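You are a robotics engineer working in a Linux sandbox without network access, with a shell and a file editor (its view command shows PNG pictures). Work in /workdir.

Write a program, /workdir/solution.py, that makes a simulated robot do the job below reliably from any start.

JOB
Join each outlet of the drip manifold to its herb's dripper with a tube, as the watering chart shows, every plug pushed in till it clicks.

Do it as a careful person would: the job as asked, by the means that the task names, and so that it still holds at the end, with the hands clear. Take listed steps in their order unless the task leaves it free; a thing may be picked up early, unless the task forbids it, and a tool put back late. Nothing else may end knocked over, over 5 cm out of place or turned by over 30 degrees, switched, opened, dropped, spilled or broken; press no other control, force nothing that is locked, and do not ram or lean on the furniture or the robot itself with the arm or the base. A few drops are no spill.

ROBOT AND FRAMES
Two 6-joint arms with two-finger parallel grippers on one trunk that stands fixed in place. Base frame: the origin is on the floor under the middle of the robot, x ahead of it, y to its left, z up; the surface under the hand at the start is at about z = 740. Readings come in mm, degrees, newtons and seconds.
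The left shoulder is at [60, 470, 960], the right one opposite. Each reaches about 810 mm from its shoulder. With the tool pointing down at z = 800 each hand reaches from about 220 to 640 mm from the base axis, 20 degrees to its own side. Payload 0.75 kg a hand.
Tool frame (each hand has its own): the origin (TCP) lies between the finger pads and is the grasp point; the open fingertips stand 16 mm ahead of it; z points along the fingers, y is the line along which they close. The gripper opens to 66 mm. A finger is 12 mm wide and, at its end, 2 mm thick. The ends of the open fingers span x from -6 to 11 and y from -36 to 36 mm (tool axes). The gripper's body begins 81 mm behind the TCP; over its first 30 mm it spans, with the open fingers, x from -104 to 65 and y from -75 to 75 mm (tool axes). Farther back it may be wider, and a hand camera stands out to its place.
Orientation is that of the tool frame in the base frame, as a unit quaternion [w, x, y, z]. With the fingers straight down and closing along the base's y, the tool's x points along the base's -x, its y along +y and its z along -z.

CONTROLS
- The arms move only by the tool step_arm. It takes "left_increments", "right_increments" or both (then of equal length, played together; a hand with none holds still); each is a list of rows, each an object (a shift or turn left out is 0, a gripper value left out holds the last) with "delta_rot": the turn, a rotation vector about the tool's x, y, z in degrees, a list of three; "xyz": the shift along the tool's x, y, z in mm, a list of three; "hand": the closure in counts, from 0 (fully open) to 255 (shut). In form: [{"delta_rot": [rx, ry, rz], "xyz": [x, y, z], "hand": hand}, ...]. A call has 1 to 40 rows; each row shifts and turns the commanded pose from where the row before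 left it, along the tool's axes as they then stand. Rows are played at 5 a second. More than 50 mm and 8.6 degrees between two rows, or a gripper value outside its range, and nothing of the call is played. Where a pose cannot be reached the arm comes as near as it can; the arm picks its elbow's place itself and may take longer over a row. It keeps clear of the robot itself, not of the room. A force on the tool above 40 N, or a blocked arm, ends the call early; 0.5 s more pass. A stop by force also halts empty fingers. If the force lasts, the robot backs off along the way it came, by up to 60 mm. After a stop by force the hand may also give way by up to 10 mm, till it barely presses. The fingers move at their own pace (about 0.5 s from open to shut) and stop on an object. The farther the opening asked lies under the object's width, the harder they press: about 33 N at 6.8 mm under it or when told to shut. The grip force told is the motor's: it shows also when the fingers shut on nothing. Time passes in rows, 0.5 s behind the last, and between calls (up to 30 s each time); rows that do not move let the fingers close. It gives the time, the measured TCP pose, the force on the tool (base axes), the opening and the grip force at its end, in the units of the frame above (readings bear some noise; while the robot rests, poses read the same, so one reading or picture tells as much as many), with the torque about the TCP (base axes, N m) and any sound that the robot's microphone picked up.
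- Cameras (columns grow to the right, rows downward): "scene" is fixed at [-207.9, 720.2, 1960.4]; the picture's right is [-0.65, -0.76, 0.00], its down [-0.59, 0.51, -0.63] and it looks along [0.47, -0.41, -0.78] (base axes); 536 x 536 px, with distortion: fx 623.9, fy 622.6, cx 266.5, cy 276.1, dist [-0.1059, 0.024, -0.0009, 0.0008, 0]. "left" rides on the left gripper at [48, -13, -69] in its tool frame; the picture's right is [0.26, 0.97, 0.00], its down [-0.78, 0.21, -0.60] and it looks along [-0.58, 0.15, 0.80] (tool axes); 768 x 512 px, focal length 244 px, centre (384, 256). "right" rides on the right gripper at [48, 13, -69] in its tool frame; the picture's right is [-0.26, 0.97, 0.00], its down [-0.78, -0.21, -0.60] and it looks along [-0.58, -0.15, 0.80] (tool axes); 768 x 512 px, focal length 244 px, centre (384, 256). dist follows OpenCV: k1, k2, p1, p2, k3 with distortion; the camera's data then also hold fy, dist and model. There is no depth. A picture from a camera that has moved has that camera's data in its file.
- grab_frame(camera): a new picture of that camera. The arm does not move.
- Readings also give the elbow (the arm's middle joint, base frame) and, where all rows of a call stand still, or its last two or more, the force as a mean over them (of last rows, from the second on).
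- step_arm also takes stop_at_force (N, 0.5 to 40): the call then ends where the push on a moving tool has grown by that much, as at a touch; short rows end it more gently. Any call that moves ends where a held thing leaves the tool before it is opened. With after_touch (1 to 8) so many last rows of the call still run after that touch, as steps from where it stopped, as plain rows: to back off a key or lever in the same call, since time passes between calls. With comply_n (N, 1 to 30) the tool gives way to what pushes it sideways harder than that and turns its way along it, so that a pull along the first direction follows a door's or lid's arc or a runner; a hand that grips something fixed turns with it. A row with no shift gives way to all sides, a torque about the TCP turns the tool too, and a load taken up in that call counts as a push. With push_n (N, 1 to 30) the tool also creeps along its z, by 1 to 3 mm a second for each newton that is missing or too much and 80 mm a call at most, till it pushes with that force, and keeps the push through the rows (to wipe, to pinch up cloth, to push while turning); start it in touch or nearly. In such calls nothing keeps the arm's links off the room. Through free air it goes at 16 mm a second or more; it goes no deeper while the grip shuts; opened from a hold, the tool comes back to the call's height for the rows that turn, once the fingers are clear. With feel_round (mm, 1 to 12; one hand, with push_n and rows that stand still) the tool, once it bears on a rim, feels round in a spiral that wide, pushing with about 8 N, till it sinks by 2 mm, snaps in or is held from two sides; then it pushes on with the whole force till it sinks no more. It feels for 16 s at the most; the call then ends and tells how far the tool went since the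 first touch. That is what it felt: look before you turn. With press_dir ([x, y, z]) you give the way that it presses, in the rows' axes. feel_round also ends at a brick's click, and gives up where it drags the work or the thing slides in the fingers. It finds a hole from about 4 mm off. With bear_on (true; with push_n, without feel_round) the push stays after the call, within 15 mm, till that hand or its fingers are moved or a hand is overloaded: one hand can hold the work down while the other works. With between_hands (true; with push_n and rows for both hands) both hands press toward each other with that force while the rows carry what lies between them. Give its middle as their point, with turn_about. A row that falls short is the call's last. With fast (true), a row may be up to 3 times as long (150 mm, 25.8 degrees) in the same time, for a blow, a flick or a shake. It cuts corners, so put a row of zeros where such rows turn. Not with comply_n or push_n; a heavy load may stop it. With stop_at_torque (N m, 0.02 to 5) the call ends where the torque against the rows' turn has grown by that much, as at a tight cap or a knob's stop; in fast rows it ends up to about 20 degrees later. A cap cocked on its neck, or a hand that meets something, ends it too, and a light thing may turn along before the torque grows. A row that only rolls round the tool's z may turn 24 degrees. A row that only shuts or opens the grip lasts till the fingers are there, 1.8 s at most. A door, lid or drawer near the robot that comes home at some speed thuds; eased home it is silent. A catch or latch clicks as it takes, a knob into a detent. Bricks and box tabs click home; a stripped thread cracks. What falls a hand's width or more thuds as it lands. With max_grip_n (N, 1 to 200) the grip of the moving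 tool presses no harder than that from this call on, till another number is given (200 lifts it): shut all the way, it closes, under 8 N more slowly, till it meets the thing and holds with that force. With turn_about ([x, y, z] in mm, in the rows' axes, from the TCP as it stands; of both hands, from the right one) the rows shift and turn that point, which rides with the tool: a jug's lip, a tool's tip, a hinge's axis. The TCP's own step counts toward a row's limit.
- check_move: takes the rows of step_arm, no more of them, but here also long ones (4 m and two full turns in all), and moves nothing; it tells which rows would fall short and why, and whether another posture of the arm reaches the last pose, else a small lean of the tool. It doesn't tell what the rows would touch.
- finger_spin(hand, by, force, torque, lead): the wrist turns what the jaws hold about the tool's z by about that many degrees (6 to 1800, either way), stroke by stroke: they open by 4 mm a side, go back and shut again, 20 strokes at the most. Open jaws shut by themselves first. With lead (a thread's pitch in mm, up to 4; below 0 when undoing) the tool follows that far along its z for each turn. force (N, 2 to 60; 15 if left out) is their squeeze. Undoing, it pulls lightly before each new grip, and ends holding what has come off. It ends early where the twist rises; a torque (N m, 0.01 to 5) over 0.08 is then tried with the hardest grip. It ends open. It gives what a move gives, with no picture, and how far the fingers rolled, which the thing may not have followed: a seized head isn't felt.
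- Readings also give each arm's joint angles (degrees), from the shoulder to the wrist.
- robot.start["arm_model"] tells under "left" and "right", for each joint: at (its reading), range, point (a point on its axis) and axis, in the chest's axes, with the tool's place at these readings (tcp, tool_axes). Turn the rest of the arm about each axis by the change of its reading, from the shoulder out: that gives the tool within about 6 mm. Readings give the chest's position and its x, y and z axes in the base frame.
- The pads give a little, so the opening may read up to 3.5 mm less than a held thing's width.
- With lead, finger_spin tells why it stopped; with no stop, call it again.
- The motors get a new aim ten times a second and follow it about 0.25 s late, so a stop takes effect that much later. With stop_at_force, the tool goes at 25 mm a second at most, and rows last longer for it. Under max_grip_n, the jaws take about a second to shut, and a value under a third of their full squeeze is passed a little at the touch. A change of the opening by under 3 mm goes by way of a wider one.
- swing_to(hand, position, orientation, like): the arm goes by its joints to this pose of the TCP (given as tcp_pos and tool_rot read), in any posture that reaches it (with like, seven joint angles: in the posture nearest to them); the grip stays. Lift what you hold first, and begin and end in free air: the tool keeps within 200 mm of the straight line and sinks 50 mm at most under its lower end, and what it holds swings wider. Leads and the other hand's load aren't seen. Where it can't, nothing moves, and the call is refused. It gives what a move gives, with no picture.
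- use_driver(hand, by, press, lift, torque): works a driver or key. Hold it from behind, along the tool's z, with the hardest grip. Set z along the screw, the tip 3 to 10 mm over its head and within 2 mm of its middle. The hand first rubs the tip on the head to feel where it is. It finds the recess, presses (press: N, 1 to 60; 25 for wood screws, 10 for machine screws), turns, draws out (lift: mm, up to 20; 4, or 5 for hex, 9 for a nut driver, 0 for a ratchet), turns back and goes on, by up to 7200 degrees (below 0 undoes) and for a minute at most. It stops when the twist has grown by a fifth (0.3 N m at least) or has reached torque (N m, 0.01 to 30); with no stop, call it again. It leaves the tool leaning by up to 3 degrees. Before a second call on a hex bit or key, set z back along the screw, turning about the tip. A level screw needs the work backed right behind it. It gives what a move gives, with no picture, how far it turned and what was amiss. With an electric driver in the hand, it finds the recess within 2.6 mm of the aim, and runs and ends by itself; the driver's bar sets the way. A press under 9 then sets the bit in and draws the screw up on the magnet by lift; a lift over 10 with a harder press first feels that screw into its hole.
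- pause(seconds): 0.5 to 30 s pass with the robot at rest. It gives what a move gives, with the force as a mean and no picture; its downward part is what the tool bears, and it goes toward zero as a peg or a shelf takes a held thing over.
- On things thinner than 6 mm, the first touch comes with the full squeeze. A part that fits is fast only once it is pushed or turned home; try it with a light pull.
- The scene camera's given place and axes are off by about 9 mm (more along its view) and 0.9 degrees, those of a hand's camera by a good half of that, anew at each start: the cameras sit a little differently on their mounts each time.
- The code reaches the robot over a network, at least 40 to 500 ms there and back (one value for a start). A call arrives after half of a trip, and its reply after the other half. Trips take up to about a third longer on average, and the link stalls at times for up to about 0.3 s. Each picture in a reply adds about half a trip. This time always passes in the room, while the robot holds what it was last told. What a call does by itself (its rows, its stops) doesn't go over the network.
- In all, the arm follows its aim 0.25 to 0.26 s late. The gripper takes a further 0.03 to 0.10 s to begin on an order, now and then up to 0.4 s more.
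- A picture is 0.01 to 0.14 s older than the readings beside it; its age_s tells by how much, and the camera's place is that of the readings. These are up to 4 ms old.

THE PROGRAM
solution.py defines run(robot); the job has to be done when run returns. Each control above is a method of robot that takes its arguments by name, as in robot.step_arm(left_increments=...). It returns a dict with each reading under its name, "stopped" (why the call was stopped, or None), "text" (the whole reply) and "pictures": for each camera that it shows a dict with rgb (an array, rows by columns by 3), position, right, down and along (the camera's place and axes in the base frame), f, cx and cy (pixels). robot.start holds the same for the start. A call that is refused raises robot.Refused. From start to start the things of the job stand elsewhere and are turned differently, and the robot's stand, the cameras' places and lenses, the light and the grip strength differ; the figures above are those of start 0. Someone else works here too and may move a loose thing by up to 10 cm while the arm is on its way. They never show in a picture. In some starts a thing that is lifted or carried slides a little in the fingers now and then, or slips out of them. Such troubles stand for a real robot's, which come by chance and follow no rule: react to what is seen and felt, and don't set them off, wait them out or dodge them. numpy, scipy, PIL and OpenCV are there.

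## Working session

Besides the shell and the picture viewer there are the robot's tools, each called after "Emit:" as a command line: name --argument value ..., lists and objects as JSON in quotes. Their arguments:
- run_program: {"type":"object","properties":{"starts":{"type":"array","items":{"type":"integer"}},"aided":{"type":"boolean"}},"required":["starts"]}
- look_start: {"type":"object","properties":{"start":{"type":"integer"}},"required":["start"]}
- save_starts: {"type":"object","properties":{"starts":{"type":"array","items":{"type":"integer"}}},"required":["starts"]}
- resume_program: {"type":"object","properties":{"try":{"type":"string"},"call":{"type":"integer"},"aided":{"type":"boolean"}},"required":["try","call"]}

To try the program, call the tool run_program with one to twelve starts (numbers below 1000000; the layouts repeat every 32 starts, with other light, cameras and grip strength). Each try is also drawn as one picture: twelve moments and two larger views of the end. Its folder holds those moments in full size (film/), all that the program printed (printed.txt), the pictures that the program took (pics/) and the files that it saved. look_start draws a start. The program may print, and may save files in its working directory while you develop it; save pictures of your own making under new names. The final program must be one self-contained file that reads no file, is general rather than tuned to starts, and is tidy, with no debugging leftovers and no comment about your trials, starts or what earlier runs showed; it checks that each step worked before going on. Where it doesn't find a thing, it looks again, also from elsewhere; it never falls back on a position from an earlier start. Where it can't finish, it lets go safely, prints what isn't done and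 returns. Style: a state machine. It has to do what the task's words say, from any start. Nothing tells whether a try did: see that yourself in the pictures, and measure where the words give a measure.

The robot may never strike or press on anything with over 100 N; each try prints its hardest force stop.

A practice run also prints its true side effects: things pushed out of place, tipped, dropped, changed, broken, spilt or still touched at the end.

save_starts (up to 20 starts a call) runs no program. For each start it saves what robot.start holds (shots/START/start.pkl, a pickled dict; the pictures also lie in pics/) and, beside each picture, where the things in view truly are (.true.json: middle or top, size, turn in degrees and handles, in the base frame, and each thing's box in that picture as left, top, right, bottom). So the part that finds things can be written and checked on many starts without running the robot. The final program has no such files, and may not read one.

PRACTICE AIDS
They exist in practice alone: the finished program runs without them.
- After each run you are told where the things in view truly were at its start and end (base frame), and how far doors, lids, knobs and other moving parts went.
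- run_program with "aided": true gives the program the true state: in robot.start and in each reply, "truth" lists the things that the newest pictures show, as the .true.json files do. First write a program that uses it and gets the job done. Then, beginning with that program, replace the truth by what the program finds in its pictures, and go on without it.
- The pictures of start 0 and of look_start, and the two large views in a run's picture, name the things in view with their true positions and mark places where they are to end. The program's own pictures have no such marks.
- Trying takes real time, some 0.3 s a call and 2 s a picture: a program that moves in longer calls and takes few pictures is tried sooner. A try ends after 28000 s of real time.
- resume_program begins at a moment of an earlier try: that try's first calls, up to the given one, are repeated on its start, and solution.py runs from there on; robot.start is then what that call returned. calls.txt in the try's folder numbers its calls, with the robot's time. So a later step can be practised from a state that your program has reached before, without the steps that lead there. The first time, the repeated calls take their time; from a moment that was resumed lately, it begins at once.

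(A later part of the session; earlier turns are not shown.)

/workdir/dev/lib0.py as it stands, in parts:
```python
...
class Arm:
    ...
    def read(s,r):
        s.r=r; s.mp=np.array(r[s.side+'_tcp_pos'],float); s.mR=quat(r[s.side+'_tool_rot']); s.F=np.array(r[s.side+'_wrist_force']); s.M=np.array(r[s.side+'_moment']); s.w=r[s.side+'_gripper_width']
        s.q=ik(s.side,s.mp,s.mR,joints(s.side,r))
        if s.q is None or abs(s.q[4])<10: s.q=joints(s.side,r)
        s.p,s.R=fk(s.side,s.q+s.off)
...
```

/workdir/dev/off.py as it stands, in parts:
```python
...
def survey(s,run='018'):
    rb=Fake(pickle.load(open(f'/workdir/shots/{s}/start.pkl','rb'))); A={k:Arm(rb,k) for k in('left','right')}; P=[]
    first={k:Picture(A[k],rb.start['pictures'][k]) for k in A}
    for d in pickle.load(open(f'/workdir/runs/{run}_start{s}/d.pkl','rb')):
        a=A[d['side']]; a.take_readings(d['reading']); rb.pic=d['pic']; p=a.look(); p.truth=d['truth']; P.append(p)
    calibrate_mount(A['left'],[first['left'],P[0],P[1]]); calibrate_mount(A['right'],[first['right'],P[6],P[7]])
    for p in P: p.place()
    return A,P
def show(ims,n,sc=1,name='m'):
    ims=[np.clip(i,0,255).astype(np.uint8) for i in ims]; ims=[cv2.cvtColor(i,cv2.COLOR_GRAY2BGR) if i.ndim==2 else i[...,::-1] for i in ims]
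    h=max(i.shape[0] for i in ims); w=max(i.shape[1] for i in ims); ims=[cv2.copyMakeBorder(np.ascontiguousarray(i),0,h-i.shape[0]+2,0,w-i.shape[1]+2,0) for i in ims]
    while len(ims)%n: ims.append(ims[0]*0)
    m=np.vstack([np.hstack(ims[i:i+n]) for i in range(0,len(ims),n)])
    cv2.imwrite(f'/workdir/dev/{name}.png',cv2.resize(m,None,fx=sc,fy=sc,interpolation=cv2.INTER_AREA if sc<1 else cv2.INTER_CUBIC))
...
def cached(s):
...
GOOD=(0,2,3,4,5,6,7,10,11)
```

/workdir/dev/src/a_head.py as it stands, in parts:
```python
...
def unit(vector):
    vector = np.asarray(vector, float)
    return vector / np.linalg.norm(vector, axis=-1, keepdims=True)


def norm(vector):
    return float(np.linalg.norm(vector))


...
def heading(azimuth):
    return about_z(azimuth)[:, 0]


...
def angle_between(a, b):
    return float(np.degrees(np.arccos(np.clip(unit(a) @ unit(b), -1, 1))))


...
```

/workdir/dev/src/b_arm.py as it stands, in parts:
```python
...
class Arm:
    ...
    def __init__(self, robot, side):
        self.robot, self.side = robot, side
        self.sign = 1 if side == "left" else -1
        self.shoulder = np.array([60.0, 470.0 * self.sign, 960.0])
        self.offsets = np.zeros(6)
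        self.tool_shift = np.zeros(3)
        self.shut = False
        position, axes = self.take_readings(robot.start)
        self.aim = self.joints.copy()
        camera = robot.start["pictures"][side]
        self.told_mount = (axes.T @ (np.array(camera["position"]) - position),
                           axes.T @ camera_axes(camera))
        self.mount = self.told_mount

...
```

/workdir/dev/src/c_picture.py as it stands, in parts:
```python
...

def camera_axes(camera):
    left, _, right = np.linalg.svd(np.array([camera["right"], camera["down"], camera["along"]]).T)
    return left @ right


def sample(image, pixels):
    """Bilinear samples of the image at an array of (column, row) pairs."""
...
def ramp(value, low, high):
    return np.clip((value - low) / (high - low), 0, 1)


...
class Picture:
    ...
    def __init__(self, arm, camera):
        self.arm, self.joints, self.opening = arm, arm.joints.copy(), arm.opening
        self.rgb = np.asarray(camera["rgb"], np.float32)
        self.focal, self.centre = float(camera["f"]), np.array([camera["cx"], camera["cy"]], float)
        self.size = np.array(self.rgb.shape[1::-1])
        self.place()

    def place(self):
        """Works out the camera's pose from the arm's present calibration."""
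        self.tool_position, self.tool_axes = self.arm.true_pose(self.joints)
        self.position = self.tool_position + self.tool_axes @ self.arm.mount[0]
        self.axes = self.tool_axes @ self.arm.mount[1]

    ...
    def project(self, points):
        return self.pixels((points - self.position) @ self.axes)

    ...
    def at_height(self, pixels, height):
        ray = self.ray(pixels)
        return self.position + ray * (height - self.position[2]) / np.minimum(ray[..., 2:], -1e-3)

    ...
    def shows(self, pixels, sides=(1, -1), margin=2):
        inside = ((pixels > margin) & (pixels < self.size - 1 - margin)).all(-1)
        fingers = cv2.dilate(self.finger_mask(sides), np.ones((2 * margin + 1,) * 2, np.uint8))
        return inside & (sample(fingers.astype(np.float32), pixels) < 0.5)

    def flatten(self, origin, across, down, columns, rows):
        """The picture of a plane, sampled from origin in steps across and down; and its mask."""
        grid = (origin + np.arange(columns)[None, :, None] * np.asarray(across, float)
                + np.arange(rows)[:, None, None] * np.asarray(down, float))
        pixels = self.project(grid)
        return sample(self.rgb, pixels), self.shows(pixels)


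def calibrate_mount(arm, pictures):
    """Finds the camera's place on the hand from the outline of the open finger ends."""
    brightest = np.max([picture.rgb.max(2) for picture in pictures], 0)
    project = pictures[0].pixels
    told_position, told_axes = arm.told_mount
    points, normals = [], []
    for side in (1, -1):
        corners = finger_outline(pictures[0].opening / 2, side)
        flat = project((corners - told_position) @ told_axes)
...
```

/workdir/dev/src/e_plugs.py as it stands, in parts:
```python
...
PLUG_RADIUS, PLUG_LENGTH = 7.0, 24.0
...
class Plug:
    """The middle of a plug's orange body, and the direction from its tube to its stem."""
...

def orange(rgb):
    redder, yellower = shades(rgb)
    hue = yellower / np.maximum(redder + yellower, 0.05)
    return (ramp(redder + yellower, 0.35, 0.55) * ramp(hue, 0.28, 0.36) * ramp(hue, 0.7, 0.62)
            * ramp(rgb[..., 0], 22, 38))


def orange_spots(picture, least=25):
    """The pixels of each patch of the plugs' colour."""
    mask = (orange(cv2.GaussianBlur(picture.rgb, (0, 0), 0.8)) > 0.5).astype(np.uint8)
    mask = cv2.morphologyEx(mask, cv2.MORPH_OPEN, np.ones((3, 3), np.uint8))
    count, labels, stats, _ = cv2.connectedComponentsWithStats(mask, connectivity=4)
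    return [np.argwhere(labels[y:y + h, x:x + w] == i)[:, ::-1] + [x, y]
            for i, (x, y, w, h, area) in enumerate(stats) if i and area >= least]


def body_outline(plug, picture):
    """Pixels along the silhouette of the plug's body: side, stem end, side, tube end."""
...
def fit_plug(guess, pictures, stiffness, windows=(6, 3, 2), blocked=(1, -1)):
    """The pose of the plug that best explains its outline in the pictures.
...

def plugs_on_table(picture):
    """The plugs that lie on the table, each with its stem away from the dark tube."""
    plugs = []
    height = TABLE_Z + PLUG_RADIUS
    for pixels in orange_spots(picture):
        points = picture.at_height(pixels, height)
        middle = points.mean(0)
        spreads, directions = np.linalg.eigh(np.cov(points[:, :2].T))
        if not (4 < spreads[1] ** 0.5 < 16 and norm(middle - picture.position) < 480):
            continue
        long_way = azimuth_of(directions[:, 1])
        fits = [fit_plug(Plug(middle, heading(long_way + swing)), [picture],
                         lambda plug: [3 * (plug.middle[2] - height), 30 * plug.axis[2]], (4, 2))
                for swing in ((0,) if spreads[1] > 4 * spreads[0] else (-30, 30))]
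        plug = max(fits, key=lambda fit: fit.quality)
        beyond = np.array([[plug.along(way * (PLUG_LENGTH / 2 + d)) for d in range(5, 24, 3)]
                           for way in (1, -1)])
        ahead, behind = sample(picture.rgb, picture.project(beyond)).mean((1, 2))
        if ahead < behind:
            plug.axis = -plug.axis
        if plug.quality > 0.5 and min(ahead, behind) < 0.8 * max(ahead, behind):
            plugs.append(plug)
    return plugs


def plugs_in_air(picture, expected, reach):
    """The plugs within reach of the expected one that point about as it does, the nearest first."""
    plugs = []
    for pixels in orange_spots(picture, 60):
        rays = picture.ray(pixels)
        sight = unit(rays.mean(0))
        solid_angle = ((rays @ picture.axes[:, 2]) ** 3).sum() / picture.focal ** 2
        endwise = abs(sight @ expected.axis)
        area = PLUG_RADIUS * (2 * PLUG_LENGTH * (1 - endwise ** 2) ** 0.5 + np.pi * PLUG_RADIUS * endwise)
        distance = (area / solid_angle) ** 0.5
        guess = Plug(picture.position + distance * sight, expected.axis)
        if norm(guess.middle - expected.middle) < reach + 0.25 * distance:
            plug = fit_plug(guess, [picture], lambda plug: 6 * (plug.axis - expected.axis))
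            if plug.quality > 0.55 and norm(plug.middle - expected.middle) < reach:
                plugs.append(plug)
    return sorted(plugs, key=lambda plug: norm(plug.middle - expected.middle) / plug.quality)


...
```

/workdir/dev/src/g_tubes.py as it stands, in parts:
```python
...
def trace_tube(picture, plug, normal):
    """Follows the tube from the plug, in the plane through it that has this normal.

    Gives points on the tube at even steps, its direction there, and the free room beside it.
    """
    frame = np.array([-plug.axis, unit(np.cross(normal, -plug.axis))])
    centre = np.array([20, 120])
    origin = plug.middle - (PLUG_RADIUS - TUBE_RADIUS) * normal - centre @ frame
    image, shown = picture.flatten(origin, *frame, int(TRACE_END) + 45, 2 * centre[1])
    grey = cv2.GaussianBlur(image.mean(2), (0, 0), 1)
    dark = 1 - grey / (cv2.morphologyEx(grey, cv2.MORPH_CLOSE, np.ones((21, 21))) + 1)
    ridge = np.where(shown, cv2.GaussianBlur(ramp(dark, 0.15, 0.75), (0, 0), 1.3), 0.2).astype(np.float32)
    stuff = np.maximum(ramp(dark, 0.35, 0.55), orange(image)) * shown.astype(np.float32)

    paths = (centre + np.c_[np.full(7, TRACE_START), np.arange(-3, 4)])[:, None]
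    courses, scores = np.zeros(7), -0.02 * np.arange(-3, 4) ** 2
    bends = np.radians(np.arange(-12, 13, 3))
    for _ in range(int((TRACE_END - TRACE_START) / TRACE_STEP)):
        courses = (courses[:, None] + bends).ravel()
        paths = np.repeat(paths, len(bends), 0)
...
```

View /workdir/dev/m.png

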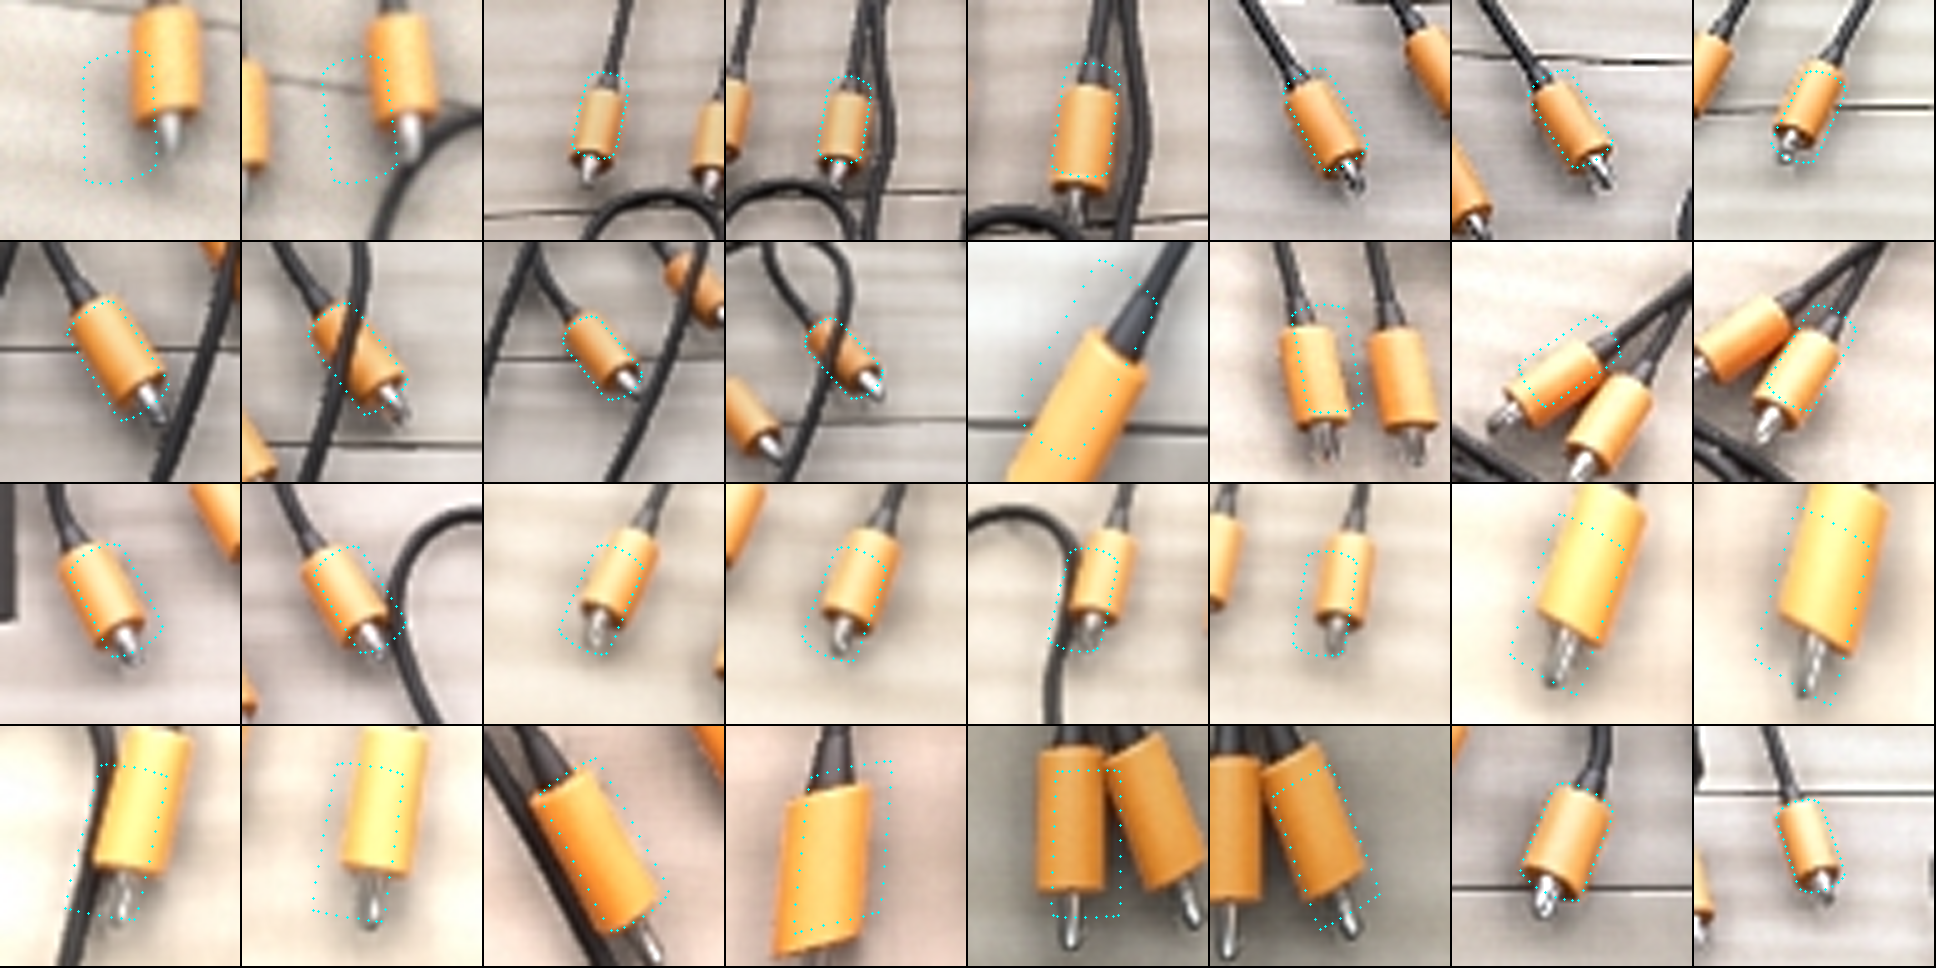

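```bash
cd /workdir; cat > dev/e.py <<'E'
exec(open('/workdir/dev/off.py').read())
for s in range(12):
    A,P=survey(s); out=[]
    for ii in ((0,1),(6,7)):
        px=np.vstack([P[i].rgb[::4,::4].reshape(-1,3) for i in ii]); ok=(px.max(1)<250)&(px.min(1)>110)
        px=px[ok]; out.append((np.median(px/px[:,:1],0)[1:],int(np.median(px[:,0])),round(ok.mean(),2)))
    print(s,out)
E
python dev/e.py
```

```text
0 [(array([0.96, 0.9 ], dtype=float32), 185, np.float64(0.54)), (array([0.93, 0.88], dtype=float32), 198, np.float64(0.56))]
1 [(array([0.95, 0.9 ], dtype=float32), 189, np.float64(0.49)), (array([0.97, 0.92], dtype=float32), 172, np.float64(0.46))]
2 [(array([0.94, 0.89], dtype=float32), 187, np.float64(0.5)), (array([0.97, 0.94], dtype=float32), 189, np.float64(0.55))]
3 [(array([0.99, 0.95], dtype=float32), 186, np.float64(0.56)), (array([0.96, 0.92], dtype=float32), 198, np.float64(0.56))]
4 [(array([0.88, 0.8 ], dtype=float32), 213, np.float64(0.52)), (array([1.  , 0.98], dtype=float32), 203, np.float64(0.52))]
5 [(array([0.96, 0.92], dtype=float32), 168, np.float64(0.49)), (array([0.96, 0.89], dtype=float32), 189, np.float64(0.53))]
6 [(array([0.94, 0.89], dtype=float32), 214, np.float64(0.49)), (array([0.94, 0.91], dtype=float32), 209, np.float64(0.51))]
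7 [(array([0.95, 0.87], dtype=float32), 190, np.float64(0.45)), (array([0.95, 0.86], dtype=float32), 208, np.float64(0.41))]
8 [(array([0.93, 0.86], dtype=float32), 188, np.float64(0.48)), (array([0.89, 0.81], dtype=float32), 211, np.float64(0.51))]
9 [(array([0.94, 0.88], dtype=float32), 204, np.float64(0.55)), (array([0.97, 0.89], dtype=float32), 219, np.float64(0.45))]
10 [(array([0.89, 0.82], dtype=float32), 199, np.float64(0.42)), (array([0.97, 0.91], dtype=float32), 184, np.float64(0.53))]
11 [(array([0.97, 0.94], dtype=float32), 201, np.float64(0.57)), (array([0.89, 0.81], dtype=float32), 205, np.float64(0.39))]
```

```bash
cd /workdir; python - <<'E'
p='dev/src/c_picture.py'; s=open(p).read()
s=s.replace('''        self.rgb = np.asarray(camera["rgb"], np.float32)
''','''        self.rgb = np.asarray(camera["rgb"], np.float32) * arm.colour_gains
''')
s=s.replace('''def calibrate_mount(''','''def calibrate_colours(arm, pictures):
    """Takes out the camera's colour cast, going by pictures that mostly show the table."""
    colours = np.vstack([picture.rgb[::4, ::4].reshape(-1, 3) for picture in pictures])
    lit = colours[((colours / arm.colour_gains).max(1) < 250)
                  & (colours.min(1) > 0.6 * np.percentile(colours.min(1), 75))]
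    gains = (TABLE_SHADE / np.median(lit / lit[:, :1], 0)).astype(np.float32)
    arm.colour_gains = arm.colour_gains * gains
    for picture in pictures:
        picture.rgb *= gains


def calibrate_mount(''')
s=s.replace('''def camera_axes(''','''TABLE_SHADE = (1.0, 0.95, 0.895)


def camera_axes(''')
open(p,'w').write(s)
p='dev/src/b_arm.py'; s=open(p).read()
s=s.replace("        self.shut = False\n","        self.colour_gains = np.ones(3, np.float32)\n        self.shut = False\n"); open(p,'w').write(s)
p='dev/off.py'; s=open(p).read()
s=s.replace("    for p in P: p.place()\n    return A,P\n","""    for k,ii in (('left',(0,1)),('right',(6,7))):
        calibrate_colours(A[k],[P[i] for i in ii])
        for i,p in enumerate(P):
            if p.arm is A[k] and i not in ii: p.rgb*=A[k].colour_gains
    for p in P: p.place()
    return A,P
"""); open(p,'w').write(s)
p='dev/src/e_plugs.py'; s=open(p).read()
a=s.index('def orange(rgb)'); b=s.index('def orange_spots')
s=s[:a]+'''def orange(rgb):
    """Likeness to the plugs' colour, which glare makes paler and overexposure yellower."""
    level = rgb[..., 0]
    chroma = level - rgb[..., 2]
    hue = (rgb[..., 1] - rgb[..., 2]) / np.maximum(chroma, 1)
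    return (ramp(chroma / (np.minimum(level, 180) + 12), 0.3, 0.48) * ramp(level, 22, 38)
            * ramp(hue, 0.28, 0.36) * ramp(hue - 0.5 * ramp(level, 235, 252), 0.7, 0.62))


def darkness(image):
    """How much darker than their surroundings the narrow things in a flattened picture are."""
    grey = cv2.GaussianBlur(image.mean(2), (0, 0), 1)
    return 1 - grey / (cv2.morphologyEx(grey, cv2.MORPH_CLOSE, np.ones((21, 21))) + 1)


'''+s[b:]
s=s.replace('''    mask = cv2.morphologyEx(mask, cv2.MORPH_OPEN, np.ones((3, 3), np.uint8))
''','''    for operation in (cv2.MORPH_CLOSE, cv2.MORPH_OPEN):
        mask = cv2.morphologyEx(mask, operation, np.ones((3, 3), np.uint8))
''')
a=s.index('def plugs_on_table'); b=s.index('def plugs_in_air')
s=s[:a]+'''def lying_plugs(picture, around, reach):
    """Rough poses of the level plugs near a place: an orange body with a dark tube behind it."""
    half = int(reach) + 36
    origin = around - [half, half, 0]
    image, shown = picture.flatten(origin, [1, 0, 0], [0, 1, 0], 2 * half + 1, 2 * half + 1)
    colour = cv2.morphologyEx(orange(image) * shown.astype(np.float32), cv2.MORPH_CLOSE, np.ones((4, 4)))
    dark = ramp(darkness(image), 0.15, 0.6) * (1 - colour)
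    y, x = np.mgrid[-36:37, -36:37]
    azimuths, scores = np.arange(0, 360, 10), []
    for cos, sin, _ in map(heading, azimuths):
        along, aside = x * cos + y * sin, np.abs(y * cos - x * sin)
        body, ends, sides, tube = (
            part / part.sum() for part in ((np.abs(along) < 11) & (aside < 6),
                                           (np.abs(np.abs(along) - 18) < 3) & (aside < 6),
                                           (np.abs(along) < 11) & (np.abs(aside - 10.5) < 1.5),
                                           (np.abs(along + 27) < 8) & (aside < 2)))
        scores.append(cv2.filter2D(colour, -1, body - 0.6 * ends - 0.4 * sides)
                      + 0.5 * cv2.filter2D(dark, -1, tube))
    score, best = np.max(scores, 0), np.argmax(scores, 0)
    peaks = np.argwhere((score > 0.8) & (score == cv2.dilate(score, np.ones((15, 15)))))
    return [Plug(origin + [x, y, 0], heading(azimuths[best[y, x]]), score[y, x]) for y, x in peaks]


def plugs_on_table(picture, around=None, reach=np.inf):
    """The plugs that lie on the table; if a place is given, those within reach of it."""
    height = TABLE_Z + PLUG_RADIUS
    guesses, plugs = [], []
    for pixels in orange_spots(picture, 15):
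        points = picture.at_height(pixels, height)
        middle, size = points.mean(0), np.ptp(points, axis=0).max()
        if (size < 80 and norm(middle - picture.position) < 480
                and (around is None or norm(middle - around) < reach + size / 2)):
            guesses += lying_plugs(picture, middle, size / 2)
    for guess in sorted(guesses, key=lambda guess: -guess.quality):
        if all(norm(guess.middle - plug.middle) > 12 for plug in plugs):
            plug = fit_plug(guess, [picture], lambda plug: np.r_[
                2 * (plug.middle[2] - height), 20 * plug.axis[2], 8 * (plug.axis - guess.axis)], (4, 2))
            if plug.quality > 0.45:
                plugs.append(plug)
    return plugs


'''+s[b:]
open(p,'w').write(s)
p='dev/src/g_tubes.py'; s=open(p).read()
s=s.replace('''    grey = cv2.GaussianBlur(image.mean(2), (0, 0), 1)
    dark = 1 - grey / (cv2.morphologyEx(grey, cv2.MORPH_CLOSE, np.ones((21, 21))) + 1)
''','''    dark = darkness(image)
''')
open(p,'w').write(s)
E
cat > dev/e.py <<'E'
exec(open('/workdir/dev/off.py').read())
def draw(p,plug,sc=5,h=24):
    o=body_outline(plug,p); c=np.round(o.mean(0)).astype(int); c=np.clip(c,h,p.size-h)
    im=cv2.resize(p.rgb[c[1]-h:c[1]+h,c[0]-h:c[0]+h],None,fx=sc,fy=sc,interpolation=cv2.INTER_CUBIC)
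    for q in (o-c+h+.5)*sc-.5: cv2.circle(im,tuple(np.round(q).astype(int).tolist()),1,(0,255,255),-1)
    return im[::-1,::-1]
ims=[]; tot=0; E=[]
for s in GOOD:
    A,P,O,Dr=cached(s)
    for i in (0,1,6,7):
        p=P[i]; t0=time.time(); found=plugs_on_table(p); t0=time.time()-t0
        T=[t for t in p.truth if t['name']=='tube plug']
        for t in T:
            c=np.array(t['centre'],float)
            if norm(c-p.position)>460 or not p.shows(p.project(c[None]),margin=14)[0]: continue
            tot+=1
            f=min(found,key=lambda f:norm(f.middle-c),default=None)
            if f is None or norm(f.middle-c)>22:
                print('miss',s,i,c); ims.append(draw(p,Plug(c,-heading(t['yaw']+90))))
            else:
                a=angle_between(f.axis,-heading(t['yaw']+90)); E.append((a,f.quality,f.middle[2]))
                if a>12: print('angle',s,i,c,a); ims.append(draw(p,f))
        for f in found:
            if all(norm(f.middle-t['centre'])>22 for t in T) and len(p.truth)<16: print('false',s,i,f); ims.append(draw(p,f))
print(tot,len(ims),t0,np.percentile(E,[5,50,95],axis=0))
show(ims[:32],8,1)
E
python dev/e.py
```

```text
angle 0 1 [528. 509. 747.] 152.97524207956758
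angle 2 0 [543. 402. 747.] 178.35783144143545
angle 2 1 [550. 439. 747.] 16.485167327153015
angle 2 1 [543. 402. 747.] 163.42055801824796
angle 3 0 [411. 386. 747.] 15.042488611690281
angle 3 0 [408. 348. 747.] 13.530527093374477
angle 3 1 [411. 386. 747.] 177.81597393799885
angle 3 6 [ 522. -201.  747.] 161.2389130765386
angle 4 7 [ 395. -131.  747.] 12.20426933310706
angle 5 0 [407. 495. 747.] 15.711014424753312
angle 5 0 [435. 434. 748.] 16.585159686574485
angle 5 7 [ 411. -165.  747.] 16.03008536211883
angle 5 7 [ 416. -202.  747.] 12.562319711251776
angle 6 0 [432. 331. 747.] 15.223673538416143
angle 6 0 [458. 432. 747.] 172.38607463628804
angle 6 0 [447. 416. 748.] 163.4688240124169
angle 6 1 [458. 432. 747.] 179.42811928472028
angle 6 1 [447. 416. 748.] 177.4140735141086
angle 6 7 [ 456. -198.  747.] 176.43652924583583
angle 7 0 [475. 462. 747.] 173.65622972795444
angle 10 6 [ 452. -161.  749.] 164.43439194721807
angle 10 6 [ 430. -165.  747.] 166.16809836017555
angle 10 7 [ 311. -246.  748.] 178.21194370284306
angle 10 7 [ 312. -263.  747.] 177.81322117317228
angle 11 0 [399. 256. 747.] 14.2700836028058
miss 11 0 [502. 486. 747.]
angle 11 1 [488. 521. 747.] 13.627839137581168
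angle 11 1 [502. 486. 747.] 14.033921203660103
angle 11 7 [ 396. -238.  747.] 12.841177218065027
angle 11 7 [ 398. -276.  747.] 12.966176876503763
133 30 1.1143712997436523 [[  0.55   0.78 746.76]
 [  4.51   0.97 746.87]
 [174.91   1.   746.97]]
```

```bash
cd /workdir; python - <<'E'
p='dev/src/e_plugs.py'; s=open(p).read()
a=s.index('def lying_plugs'); b=s.index('def plugs_in_air')
s=s[:a]+'''def lying_plugs(picture, around, reach):
    """Rough poses of the level plug bodies near a place; each may point either way."""
    half = int(reach) + 22
    origin = around - [half, half, 0]
    image, shown = picture.flatten(origin, [1, 0, 0], [0, 1, 0], 2 * half + 1, 2 * half + 1)
    colour = cv2.morphologyEx(orange(image) * shown.astype(np.float32), cv2.MORPH_CLOSE, np.ones((3, 3)))
    y, x = np.mgrid[-22:23, -22:23]
    azimuths, scores = np.arange(0, 180, 10), []
    for cos, sin, _ in map(heading, azimuths):
        along, aside = np.abs(x * cos + y * sin), np.abs(y * cos - x * sin)
        body, ends, sides = (part / part.sum() for part in ((along < 12) & (aside < 6.5),
                                                            (np.abs(along - 18) < 3) & (aside < 6),
                                                            (along < 12) & (np.abs(aside - 9.5) < 1.5)))
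        scores.append(cv2.filter2D(colour, -1, body - 0.6 * ends - 0.5 * sides))
    score, best = np.max(scores, 0), np.argmax(scores, 0)
    peaks = np.argwhere((score > 0.45) & (score == cv2.dilate(score, np.ones((13, 13)))))
    return [Plug(origin + [x, y, 0], heading(azimuths[best[y, x]]), score[y, x]) for y, x in peaks]


def tube_likeness(picture, plug):
    """How unbroken a dark line leaves the plug at its tube end."""
    aside = unit(np.cross(plug.middle - picture.position, plug.axis))
    image, _ = picture.flatten(plug.middle - 25 * aside, -plug.axis, aside, 60, 51)
    dark = ramp(darkness(image), 0.1, 0.6).astype(np.float32)
    along = np.arange(16.0, 44.0)
    lines = [np.c_[along, 25 + shift + slope * (along - 16)]
             for shift in range(-4, 5) for slope in np.linspace(-0.35, 0.35, 9)]
    values = sample(dark, np.array(lines))
    return (values.mean(1) + np.percentile(values, 10, axis=1)).max() / 2


def plugs_on_table(picture, around=None, reach=np.inf):
    """The plugs that lie on the table; if a place is given, those within reach of it."""
    height = TABLE_Z + PLUG_RADIUS
    guesses, plugs = [], []
    for pixels in orange_spots(picture, 15):
        points = picture.at_height(pixels, height)
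        middle, size = points.mean(0), np.ptp(points, axis=0).max()
        if (size < 80 and norm(middle - picture.position) < 480
                and (around is None or norm(middle - around) < reach + size / 2)):
            guesses += lying_plugs(picture, middle, size / 2)
    for guess in sorted(guesses, key=lambda guess: -guess.quality):
        if all(norm(guess.middle - plug.middle) > 12 for plug in plugs):
            body = fit_plug(guess, [picture], lambda plug: [2 * (plug.middle[2] - height),
                                                            20 * plug.axis[2]], (4, 3, 2))
            ways = [Plug(body.middle, way * body.axis, body.quality) for way in (1, -1)]
            tubes = [tube_likeness(picture, plug) for plug in ways]
            if body.quality > 0.45 and max(tubes) > 0.45:
                plugs.append(ways[np.argmax(tubes)])
    return plugs


'''+s[b:]
open(p,'w').write(s)
E
python dev/e.py
```

```text
miss 0 7 [ 391. -111.  747.]
angle 2 0 [550. 439. 747.] 174.881485956274
angle 2 0 [543. 402. 747.] 155.16761619221407
angle 2 1 [550. 439. 747.] 16.470635569607534
angle 2 1 [543. 402. 747.] 16.729621026906877
angle 3 0 [411. 386. 747.] 164.90266519448045
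angle 3 0 [408. 348. 747.] 14.909983341362663
angle 3 1 [411. 386. 747.] 177.9699768156841
angle 3 6 [ 522. -201.  747.] 18.80758679835969
angle 4 7 [ 395. -131.  747.] 17.703095610750726
angle 5 0 [407. 495. 747.] 15.724276425670968
angle 5 0 [435. 434. 748.] 16.711102657075106
angle 5 7 [402. -23. 747.] 14.61977513436791
angle 5 7 [ 411. -165.  747.] 16.027277976678704
angle 5 7 [ 416. -202.  747.] 13.202868752848897
angle 6 0 [432. 331. 747.] 15.23526259926156
angle 6 0 [458. 432. 747.] 166.94297771097456
angle 6 0 [447. 416. 748.] 145.8689215925514
angle 6 1 [458. 432. 747.] 179.44476596957824
angle 6 1 [447. 416. 748.] 177.41997104378183
angle 6 6 [ 456. -198.  747.] 173.35897948798137
angle 6 7 [ 456. -198.  747.] 177.04062285718254
angle 7 0 [475. 462. 747.] 176.10492478389781
angle 7 1 [475. 462. 747.] 175.8157028047466
angle 10 6 [ 452. -161.  749.] 163.72161424259406
angle 10 6 [ 430. -165.  747.] 165.4088250666054
angle 10 7 [ 311. -246.  748.] 177.41857444316892
angle 10 7 [ 312. -263.  747.] 178.4287867060851
angle 11 0 [502. 486. 747.] 20.42115277463199
angle 11 1 [488. 521. 747.] 13.64424105014452
angle 11 1 [502. 486. 747.] 14.022900965191896
angle 11 6 [ 398. -276.  747.] 175.50477375154105
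angle 11 7 [ 396. -238.  747.] 12.786203273134456
angle 11 7 [ 398. -276.  747.] 13.014184068332955
133 34 0.35716676712036133 [[  0.7    0.75 746.75]
 [  4.94   0.97 746.88]
 [175.95   1.   746.97]]
```

View /workdir/dev/m.png

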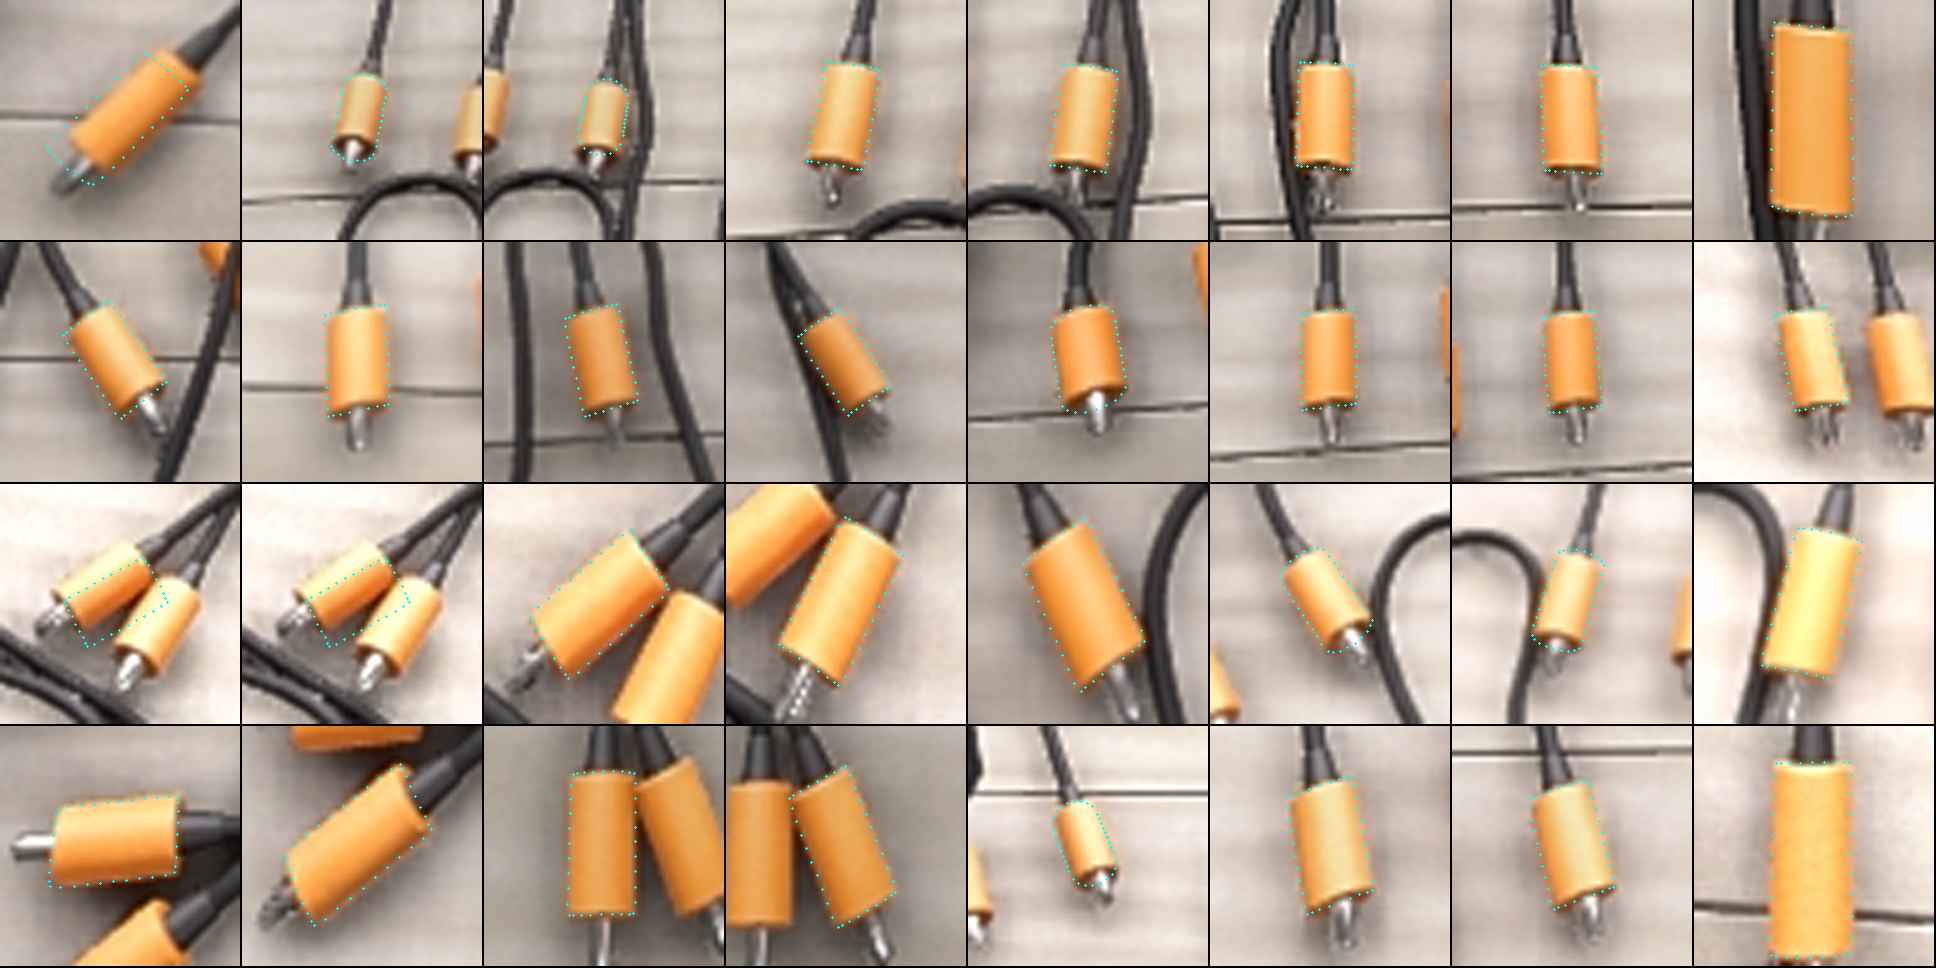

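```bash
cd /workdir; cat > dev/e.py <<'E'
exec(open('/workdir/dev/off.py').read())
for s in GOOD:
    A,P,O,Dr=cached(s)
    for i in (0,1,6,7):
        p=P[i]
        for f in plugs_on_table(p):
            a,b=tube_likeness(p,f),tube_likeness(p,Plug(f.middle,-f.axis))
            if f.axis[0]>-0.3 or a-b<0.25 or f.quality<0.7: print(s,i,f.middle,f.axis,'%.2f %.2f %.2f'%(f.quality,a,b))
        if s==0 and i==7:
            for g in lying_plugs(p,np.array([391,-111,747.]),20):
                b=fit_plug(g,[p],lambda plug:[2*(plug.middle[2]-747),20*plug.axis[2]],(4,3,2)); print(g,b,tube_likeness(p,b),tube_likeness(p,Plug(b.middle,-b.axis)))
E
python dev/e.py
```

```text
0 0 [543.26 503.99 746.97] [ 0.78  0.33 -0.53] 0.97 0.51 0.13
0 1 [540.64 503.52 746.61] [-0.91 -0.42  0.01] 0.89 0.80 0.74
Plug(middle=array([ 393., -115.,  747.]), axis=array([-0.87,  0.5 ,  0.  ]), quality=np.float32(0.9051699)) Plug(middle=array([ 393.02, -114.49,  746.89]), axis=array([-0.83,  0.54,  0.09]), quality=0.9722222222222222) 0.40032023 0.083089896
2 0 [543.57 440.44 746.93] [ 0.98 -0.16 -0.08] 0.83 0.65 0.52
2 0 [540.37 401.91 746.96] [ 0.89 -0.15 -0.42] 0.81 0.77 0.47
2 1 [538.39 402.85 746.88] [-0.94  0.18 -0.29] 0.89 0.93 0.85
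2 7 [ 299.94 -364.27  746.71] [-0.98 -0.19  0.08] 1.00 1.00 0.89
2 7 [407.42  -4.61 747.  ] [ 0.61  0.76 -0.22] 0.69 0.57 0.48
3 0 [417.28 386.89 746.88] [ 0.96 -0.09  0.26] 0.94 0.95 0.94
3 1 [416.58 387.29 746.83] [ 0.99 -0.1  -0.03] 1.00 1.00 0.97
3 7 [ 547.15 -230.45  746.89] [-0.79 -0.61  0.11] 0.69 0.87 0.11
3 7 [401.51 -29.79 746.99] [-0.53 -0.55  0.65] 0.61 0.80 0.34
4 1 [428.36 105.6  746.96] [0.84 0.54 0.04] 0.58 0.73 0.37
5 6 [419.23  63.43 746.97] [ 0.38  0.88 -0.29] 0.53 0.61 0.16
5 7 [427.44  39.66 747.02] [-0.41 -0.66  0.63] 0.61 0.89 0.14
6 0 [446.63 431.44 746.83] [-0.54  0.83 -0.17] 0.67 0.96 0.62
6 6 [ 457.13 -192.15  746.82] [0.84 0.53 0.11] 1.00 1.00 0.97
6 7 [ 457.65 -193.33  746.83] [ 0.82  0.58 -0.03] 0.78 0.97 0.88
7 0 [482.56 456.92 746.93] [ 0.98 -0.19 -0.01] 0.67 0.85 0.70
7 1 [482.26 457.7  747.02] [ 0.99 -0.16  0.06] 0.83 0.81 0.79
7 7 [ 505.98 -400.1   747.06] [-0.99 -0.15 -0.02] 0.58 0.73 0.13
7 7 [ 503.14 -363.51  747.04] [-1.   -0.07 -0.02] 0.61 0.91 0.29
10 6 [ 455.24 -157.33  746.94] [-0.09  0.96  0.28] 0.97 0.95 0.05
10 7 [ 455.85 -155.27  747.01] [0.03 1.   0.01] 0.53 0.99 0.14
11 0 [503.14 487.78 746.94] [-0.86 -0.37  0.35] 0.67 0.52 0.22
11 1 [414.7  135.18 747.09] [-0.56 -0.71 -0.43] 0.53 0.85 0.36
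11 6 [ 400.1  -273.72  746.91] [ 1.    0.05 -0.08] 0.92 1.00 0.99
```

```bash
cd /workdir; python - <<'E'
p='dev/src/e_plugs.py'; s=open(p).read()
a=s.index('    dark = ramp(darkness(image), 0.1, 0.6)'); b=s.index('def plugs_on_table')
s=s[:a]+'''    along = np.arange(16.0, 44.0)
    lines = [np.c_[along, 25 + shift + slope * (along - 12) + bend * (along - 12) ** 2]
             for shift in (-1, 0, 1) for slope in (-0.15, 0, 0.15) for bend in np.linspace(-0.008, 0.008, 7)]
    dark = sample(darkness(image), np.array(lines))
    return (dark.mean(1) + dark[:, :7].mean(1) + np.percentile(dark, 10, axis=1)).max() / 3


'''+s[b:]
s=s.replace("20 * plug.axis[2]], (4, 3, 2))","80 * plug.axis[2]], (4, 3, 2))").replace("max(tubes) > 0.45","max(tubes) > 0.25")
open(p,'w').write(s)
E
sed -i 's/a-b<0.25 or f.quality<0.7/a-b<0.15 or f.quality<0.6 or a<0.4/' dev/e.py; python dev/e.py
```

```text
0 0 [539.8  502.29 746.89] [ 0.91  0.41 -0.  ] 0.78 0.42 0.34
0 1 [540.74 503.57 746.59] [-0.91 -0.42  0.  ] 0.89 0.50 0.44
Plug(middle=array([ 393., -115.,  747.]), axis=array([-0.87,  0.5 ,  0.  ]), quality=np.float32(0.9051699)) Plug(middle=array([ 393.02, -114.49,  746.89]), axis=array([-0.83,  0.54,  0.09]), quality=0.9722222222222222) 0.42519262 0.17034997
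2 0 [543.81 440.33 746.93] [-0.98  0.19  0.  ] 0.81 0.39 0.38
2 0 [537.38 402.41 746.93] [ 0.99 -0.17 -0.  ] 0.78 0.52 0.49
2 1 [544.6  440.52 746.79] [-0.99  0.17 -0.  ] 0.86 0.51 0.37
2 1 [537.85 403.   746.77] [-0.99  0.16 -0.  ] 0.86 0.53 0.52
2 7 [406.74  -5.44 746.92] [ 0.68  0.74 -0.01] 0.56 0.52 0.31
3 0 [417.17 386.88 746.74] [-0.99  0.11 -0.01] 0.86 0.55 0.46
3 1 [416.58 387.27 746.8 ] [ 0.99 -0.11 -0.03] 1.00 0.60 0.59
4 1 [425.74 144.36 747.04] [-0.33 -0.85 -0.42] 0.56 0.31 0.15
4 1 [428.22 106.46 747.03] [-0.78 -0.63 -0.  ] 0.53 0.56 0.37
4 6 [413.83 -15.96 746.84] [-0.5  -0.87  0.  ] 0.47 0.30 0.22
4 7 [ 397.32 -170.95  746.8 ] [-0.95 -0.3  -0.  ] 0.92 0.35 0.17
5 7 [426.66  56.22 746.96] [ 0.59  0.8  -0.01] 0.61 0.47 0.19
6 0 [447.85 433.84 746.77] [-0.39  0.92 -0.01] 0.47 0.44 0.24
6 0 [444.8  147.4  746.97] [0.36 0.93 0.  ] 0.58 0.53 0.11
6 6 [ 457.16 -192.12  746.56] [-0.84 -0.54 -0.05] 1.00 0.58 0.50
6 7 [ 458.06 -193.03  746.81] [-0.82 -0.57  0.  ] 0.78 0.54 0.44
7 0 [483.28 456.96 746.93] [ 0.98 -0.21 -0.  ] 0.58 0.49 0.44
7 1 [482.41 457.72 746.94] [-0.99  0.16 -0.02] 0.83 0.48 0.40
7 7 [ 505.95 -400.03  747.06] [-0.99 -0.15 -0.  ] 0.58 0.48 0.16
7 7 [ 503.4  -363.41  747.05] [-1.   -0.06 -0.  ] 0.58 0.55 0.22
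10 1 [421.81 142.34 747.01] [-0.61 -0.8  -0.  ] 0.50 0.46 0.36
10 6 [ 455.26 -157.46  746.67] [-0.07  1.    0.  ] 0.83 0.66 0.20
10 7 [ 455.87 -155.26  747.01] [0.03 1.   0.  ] 0.53 0.67 0.09
11 0 [489.12 523.12 746.97] [-0.91 -0.41 -0.  ] 0.56 0.34 0.18
11 6 [ 400.1  -273.72  746.86] [-1.   -0.06  0.07] 0.97 0.61 0.50
```

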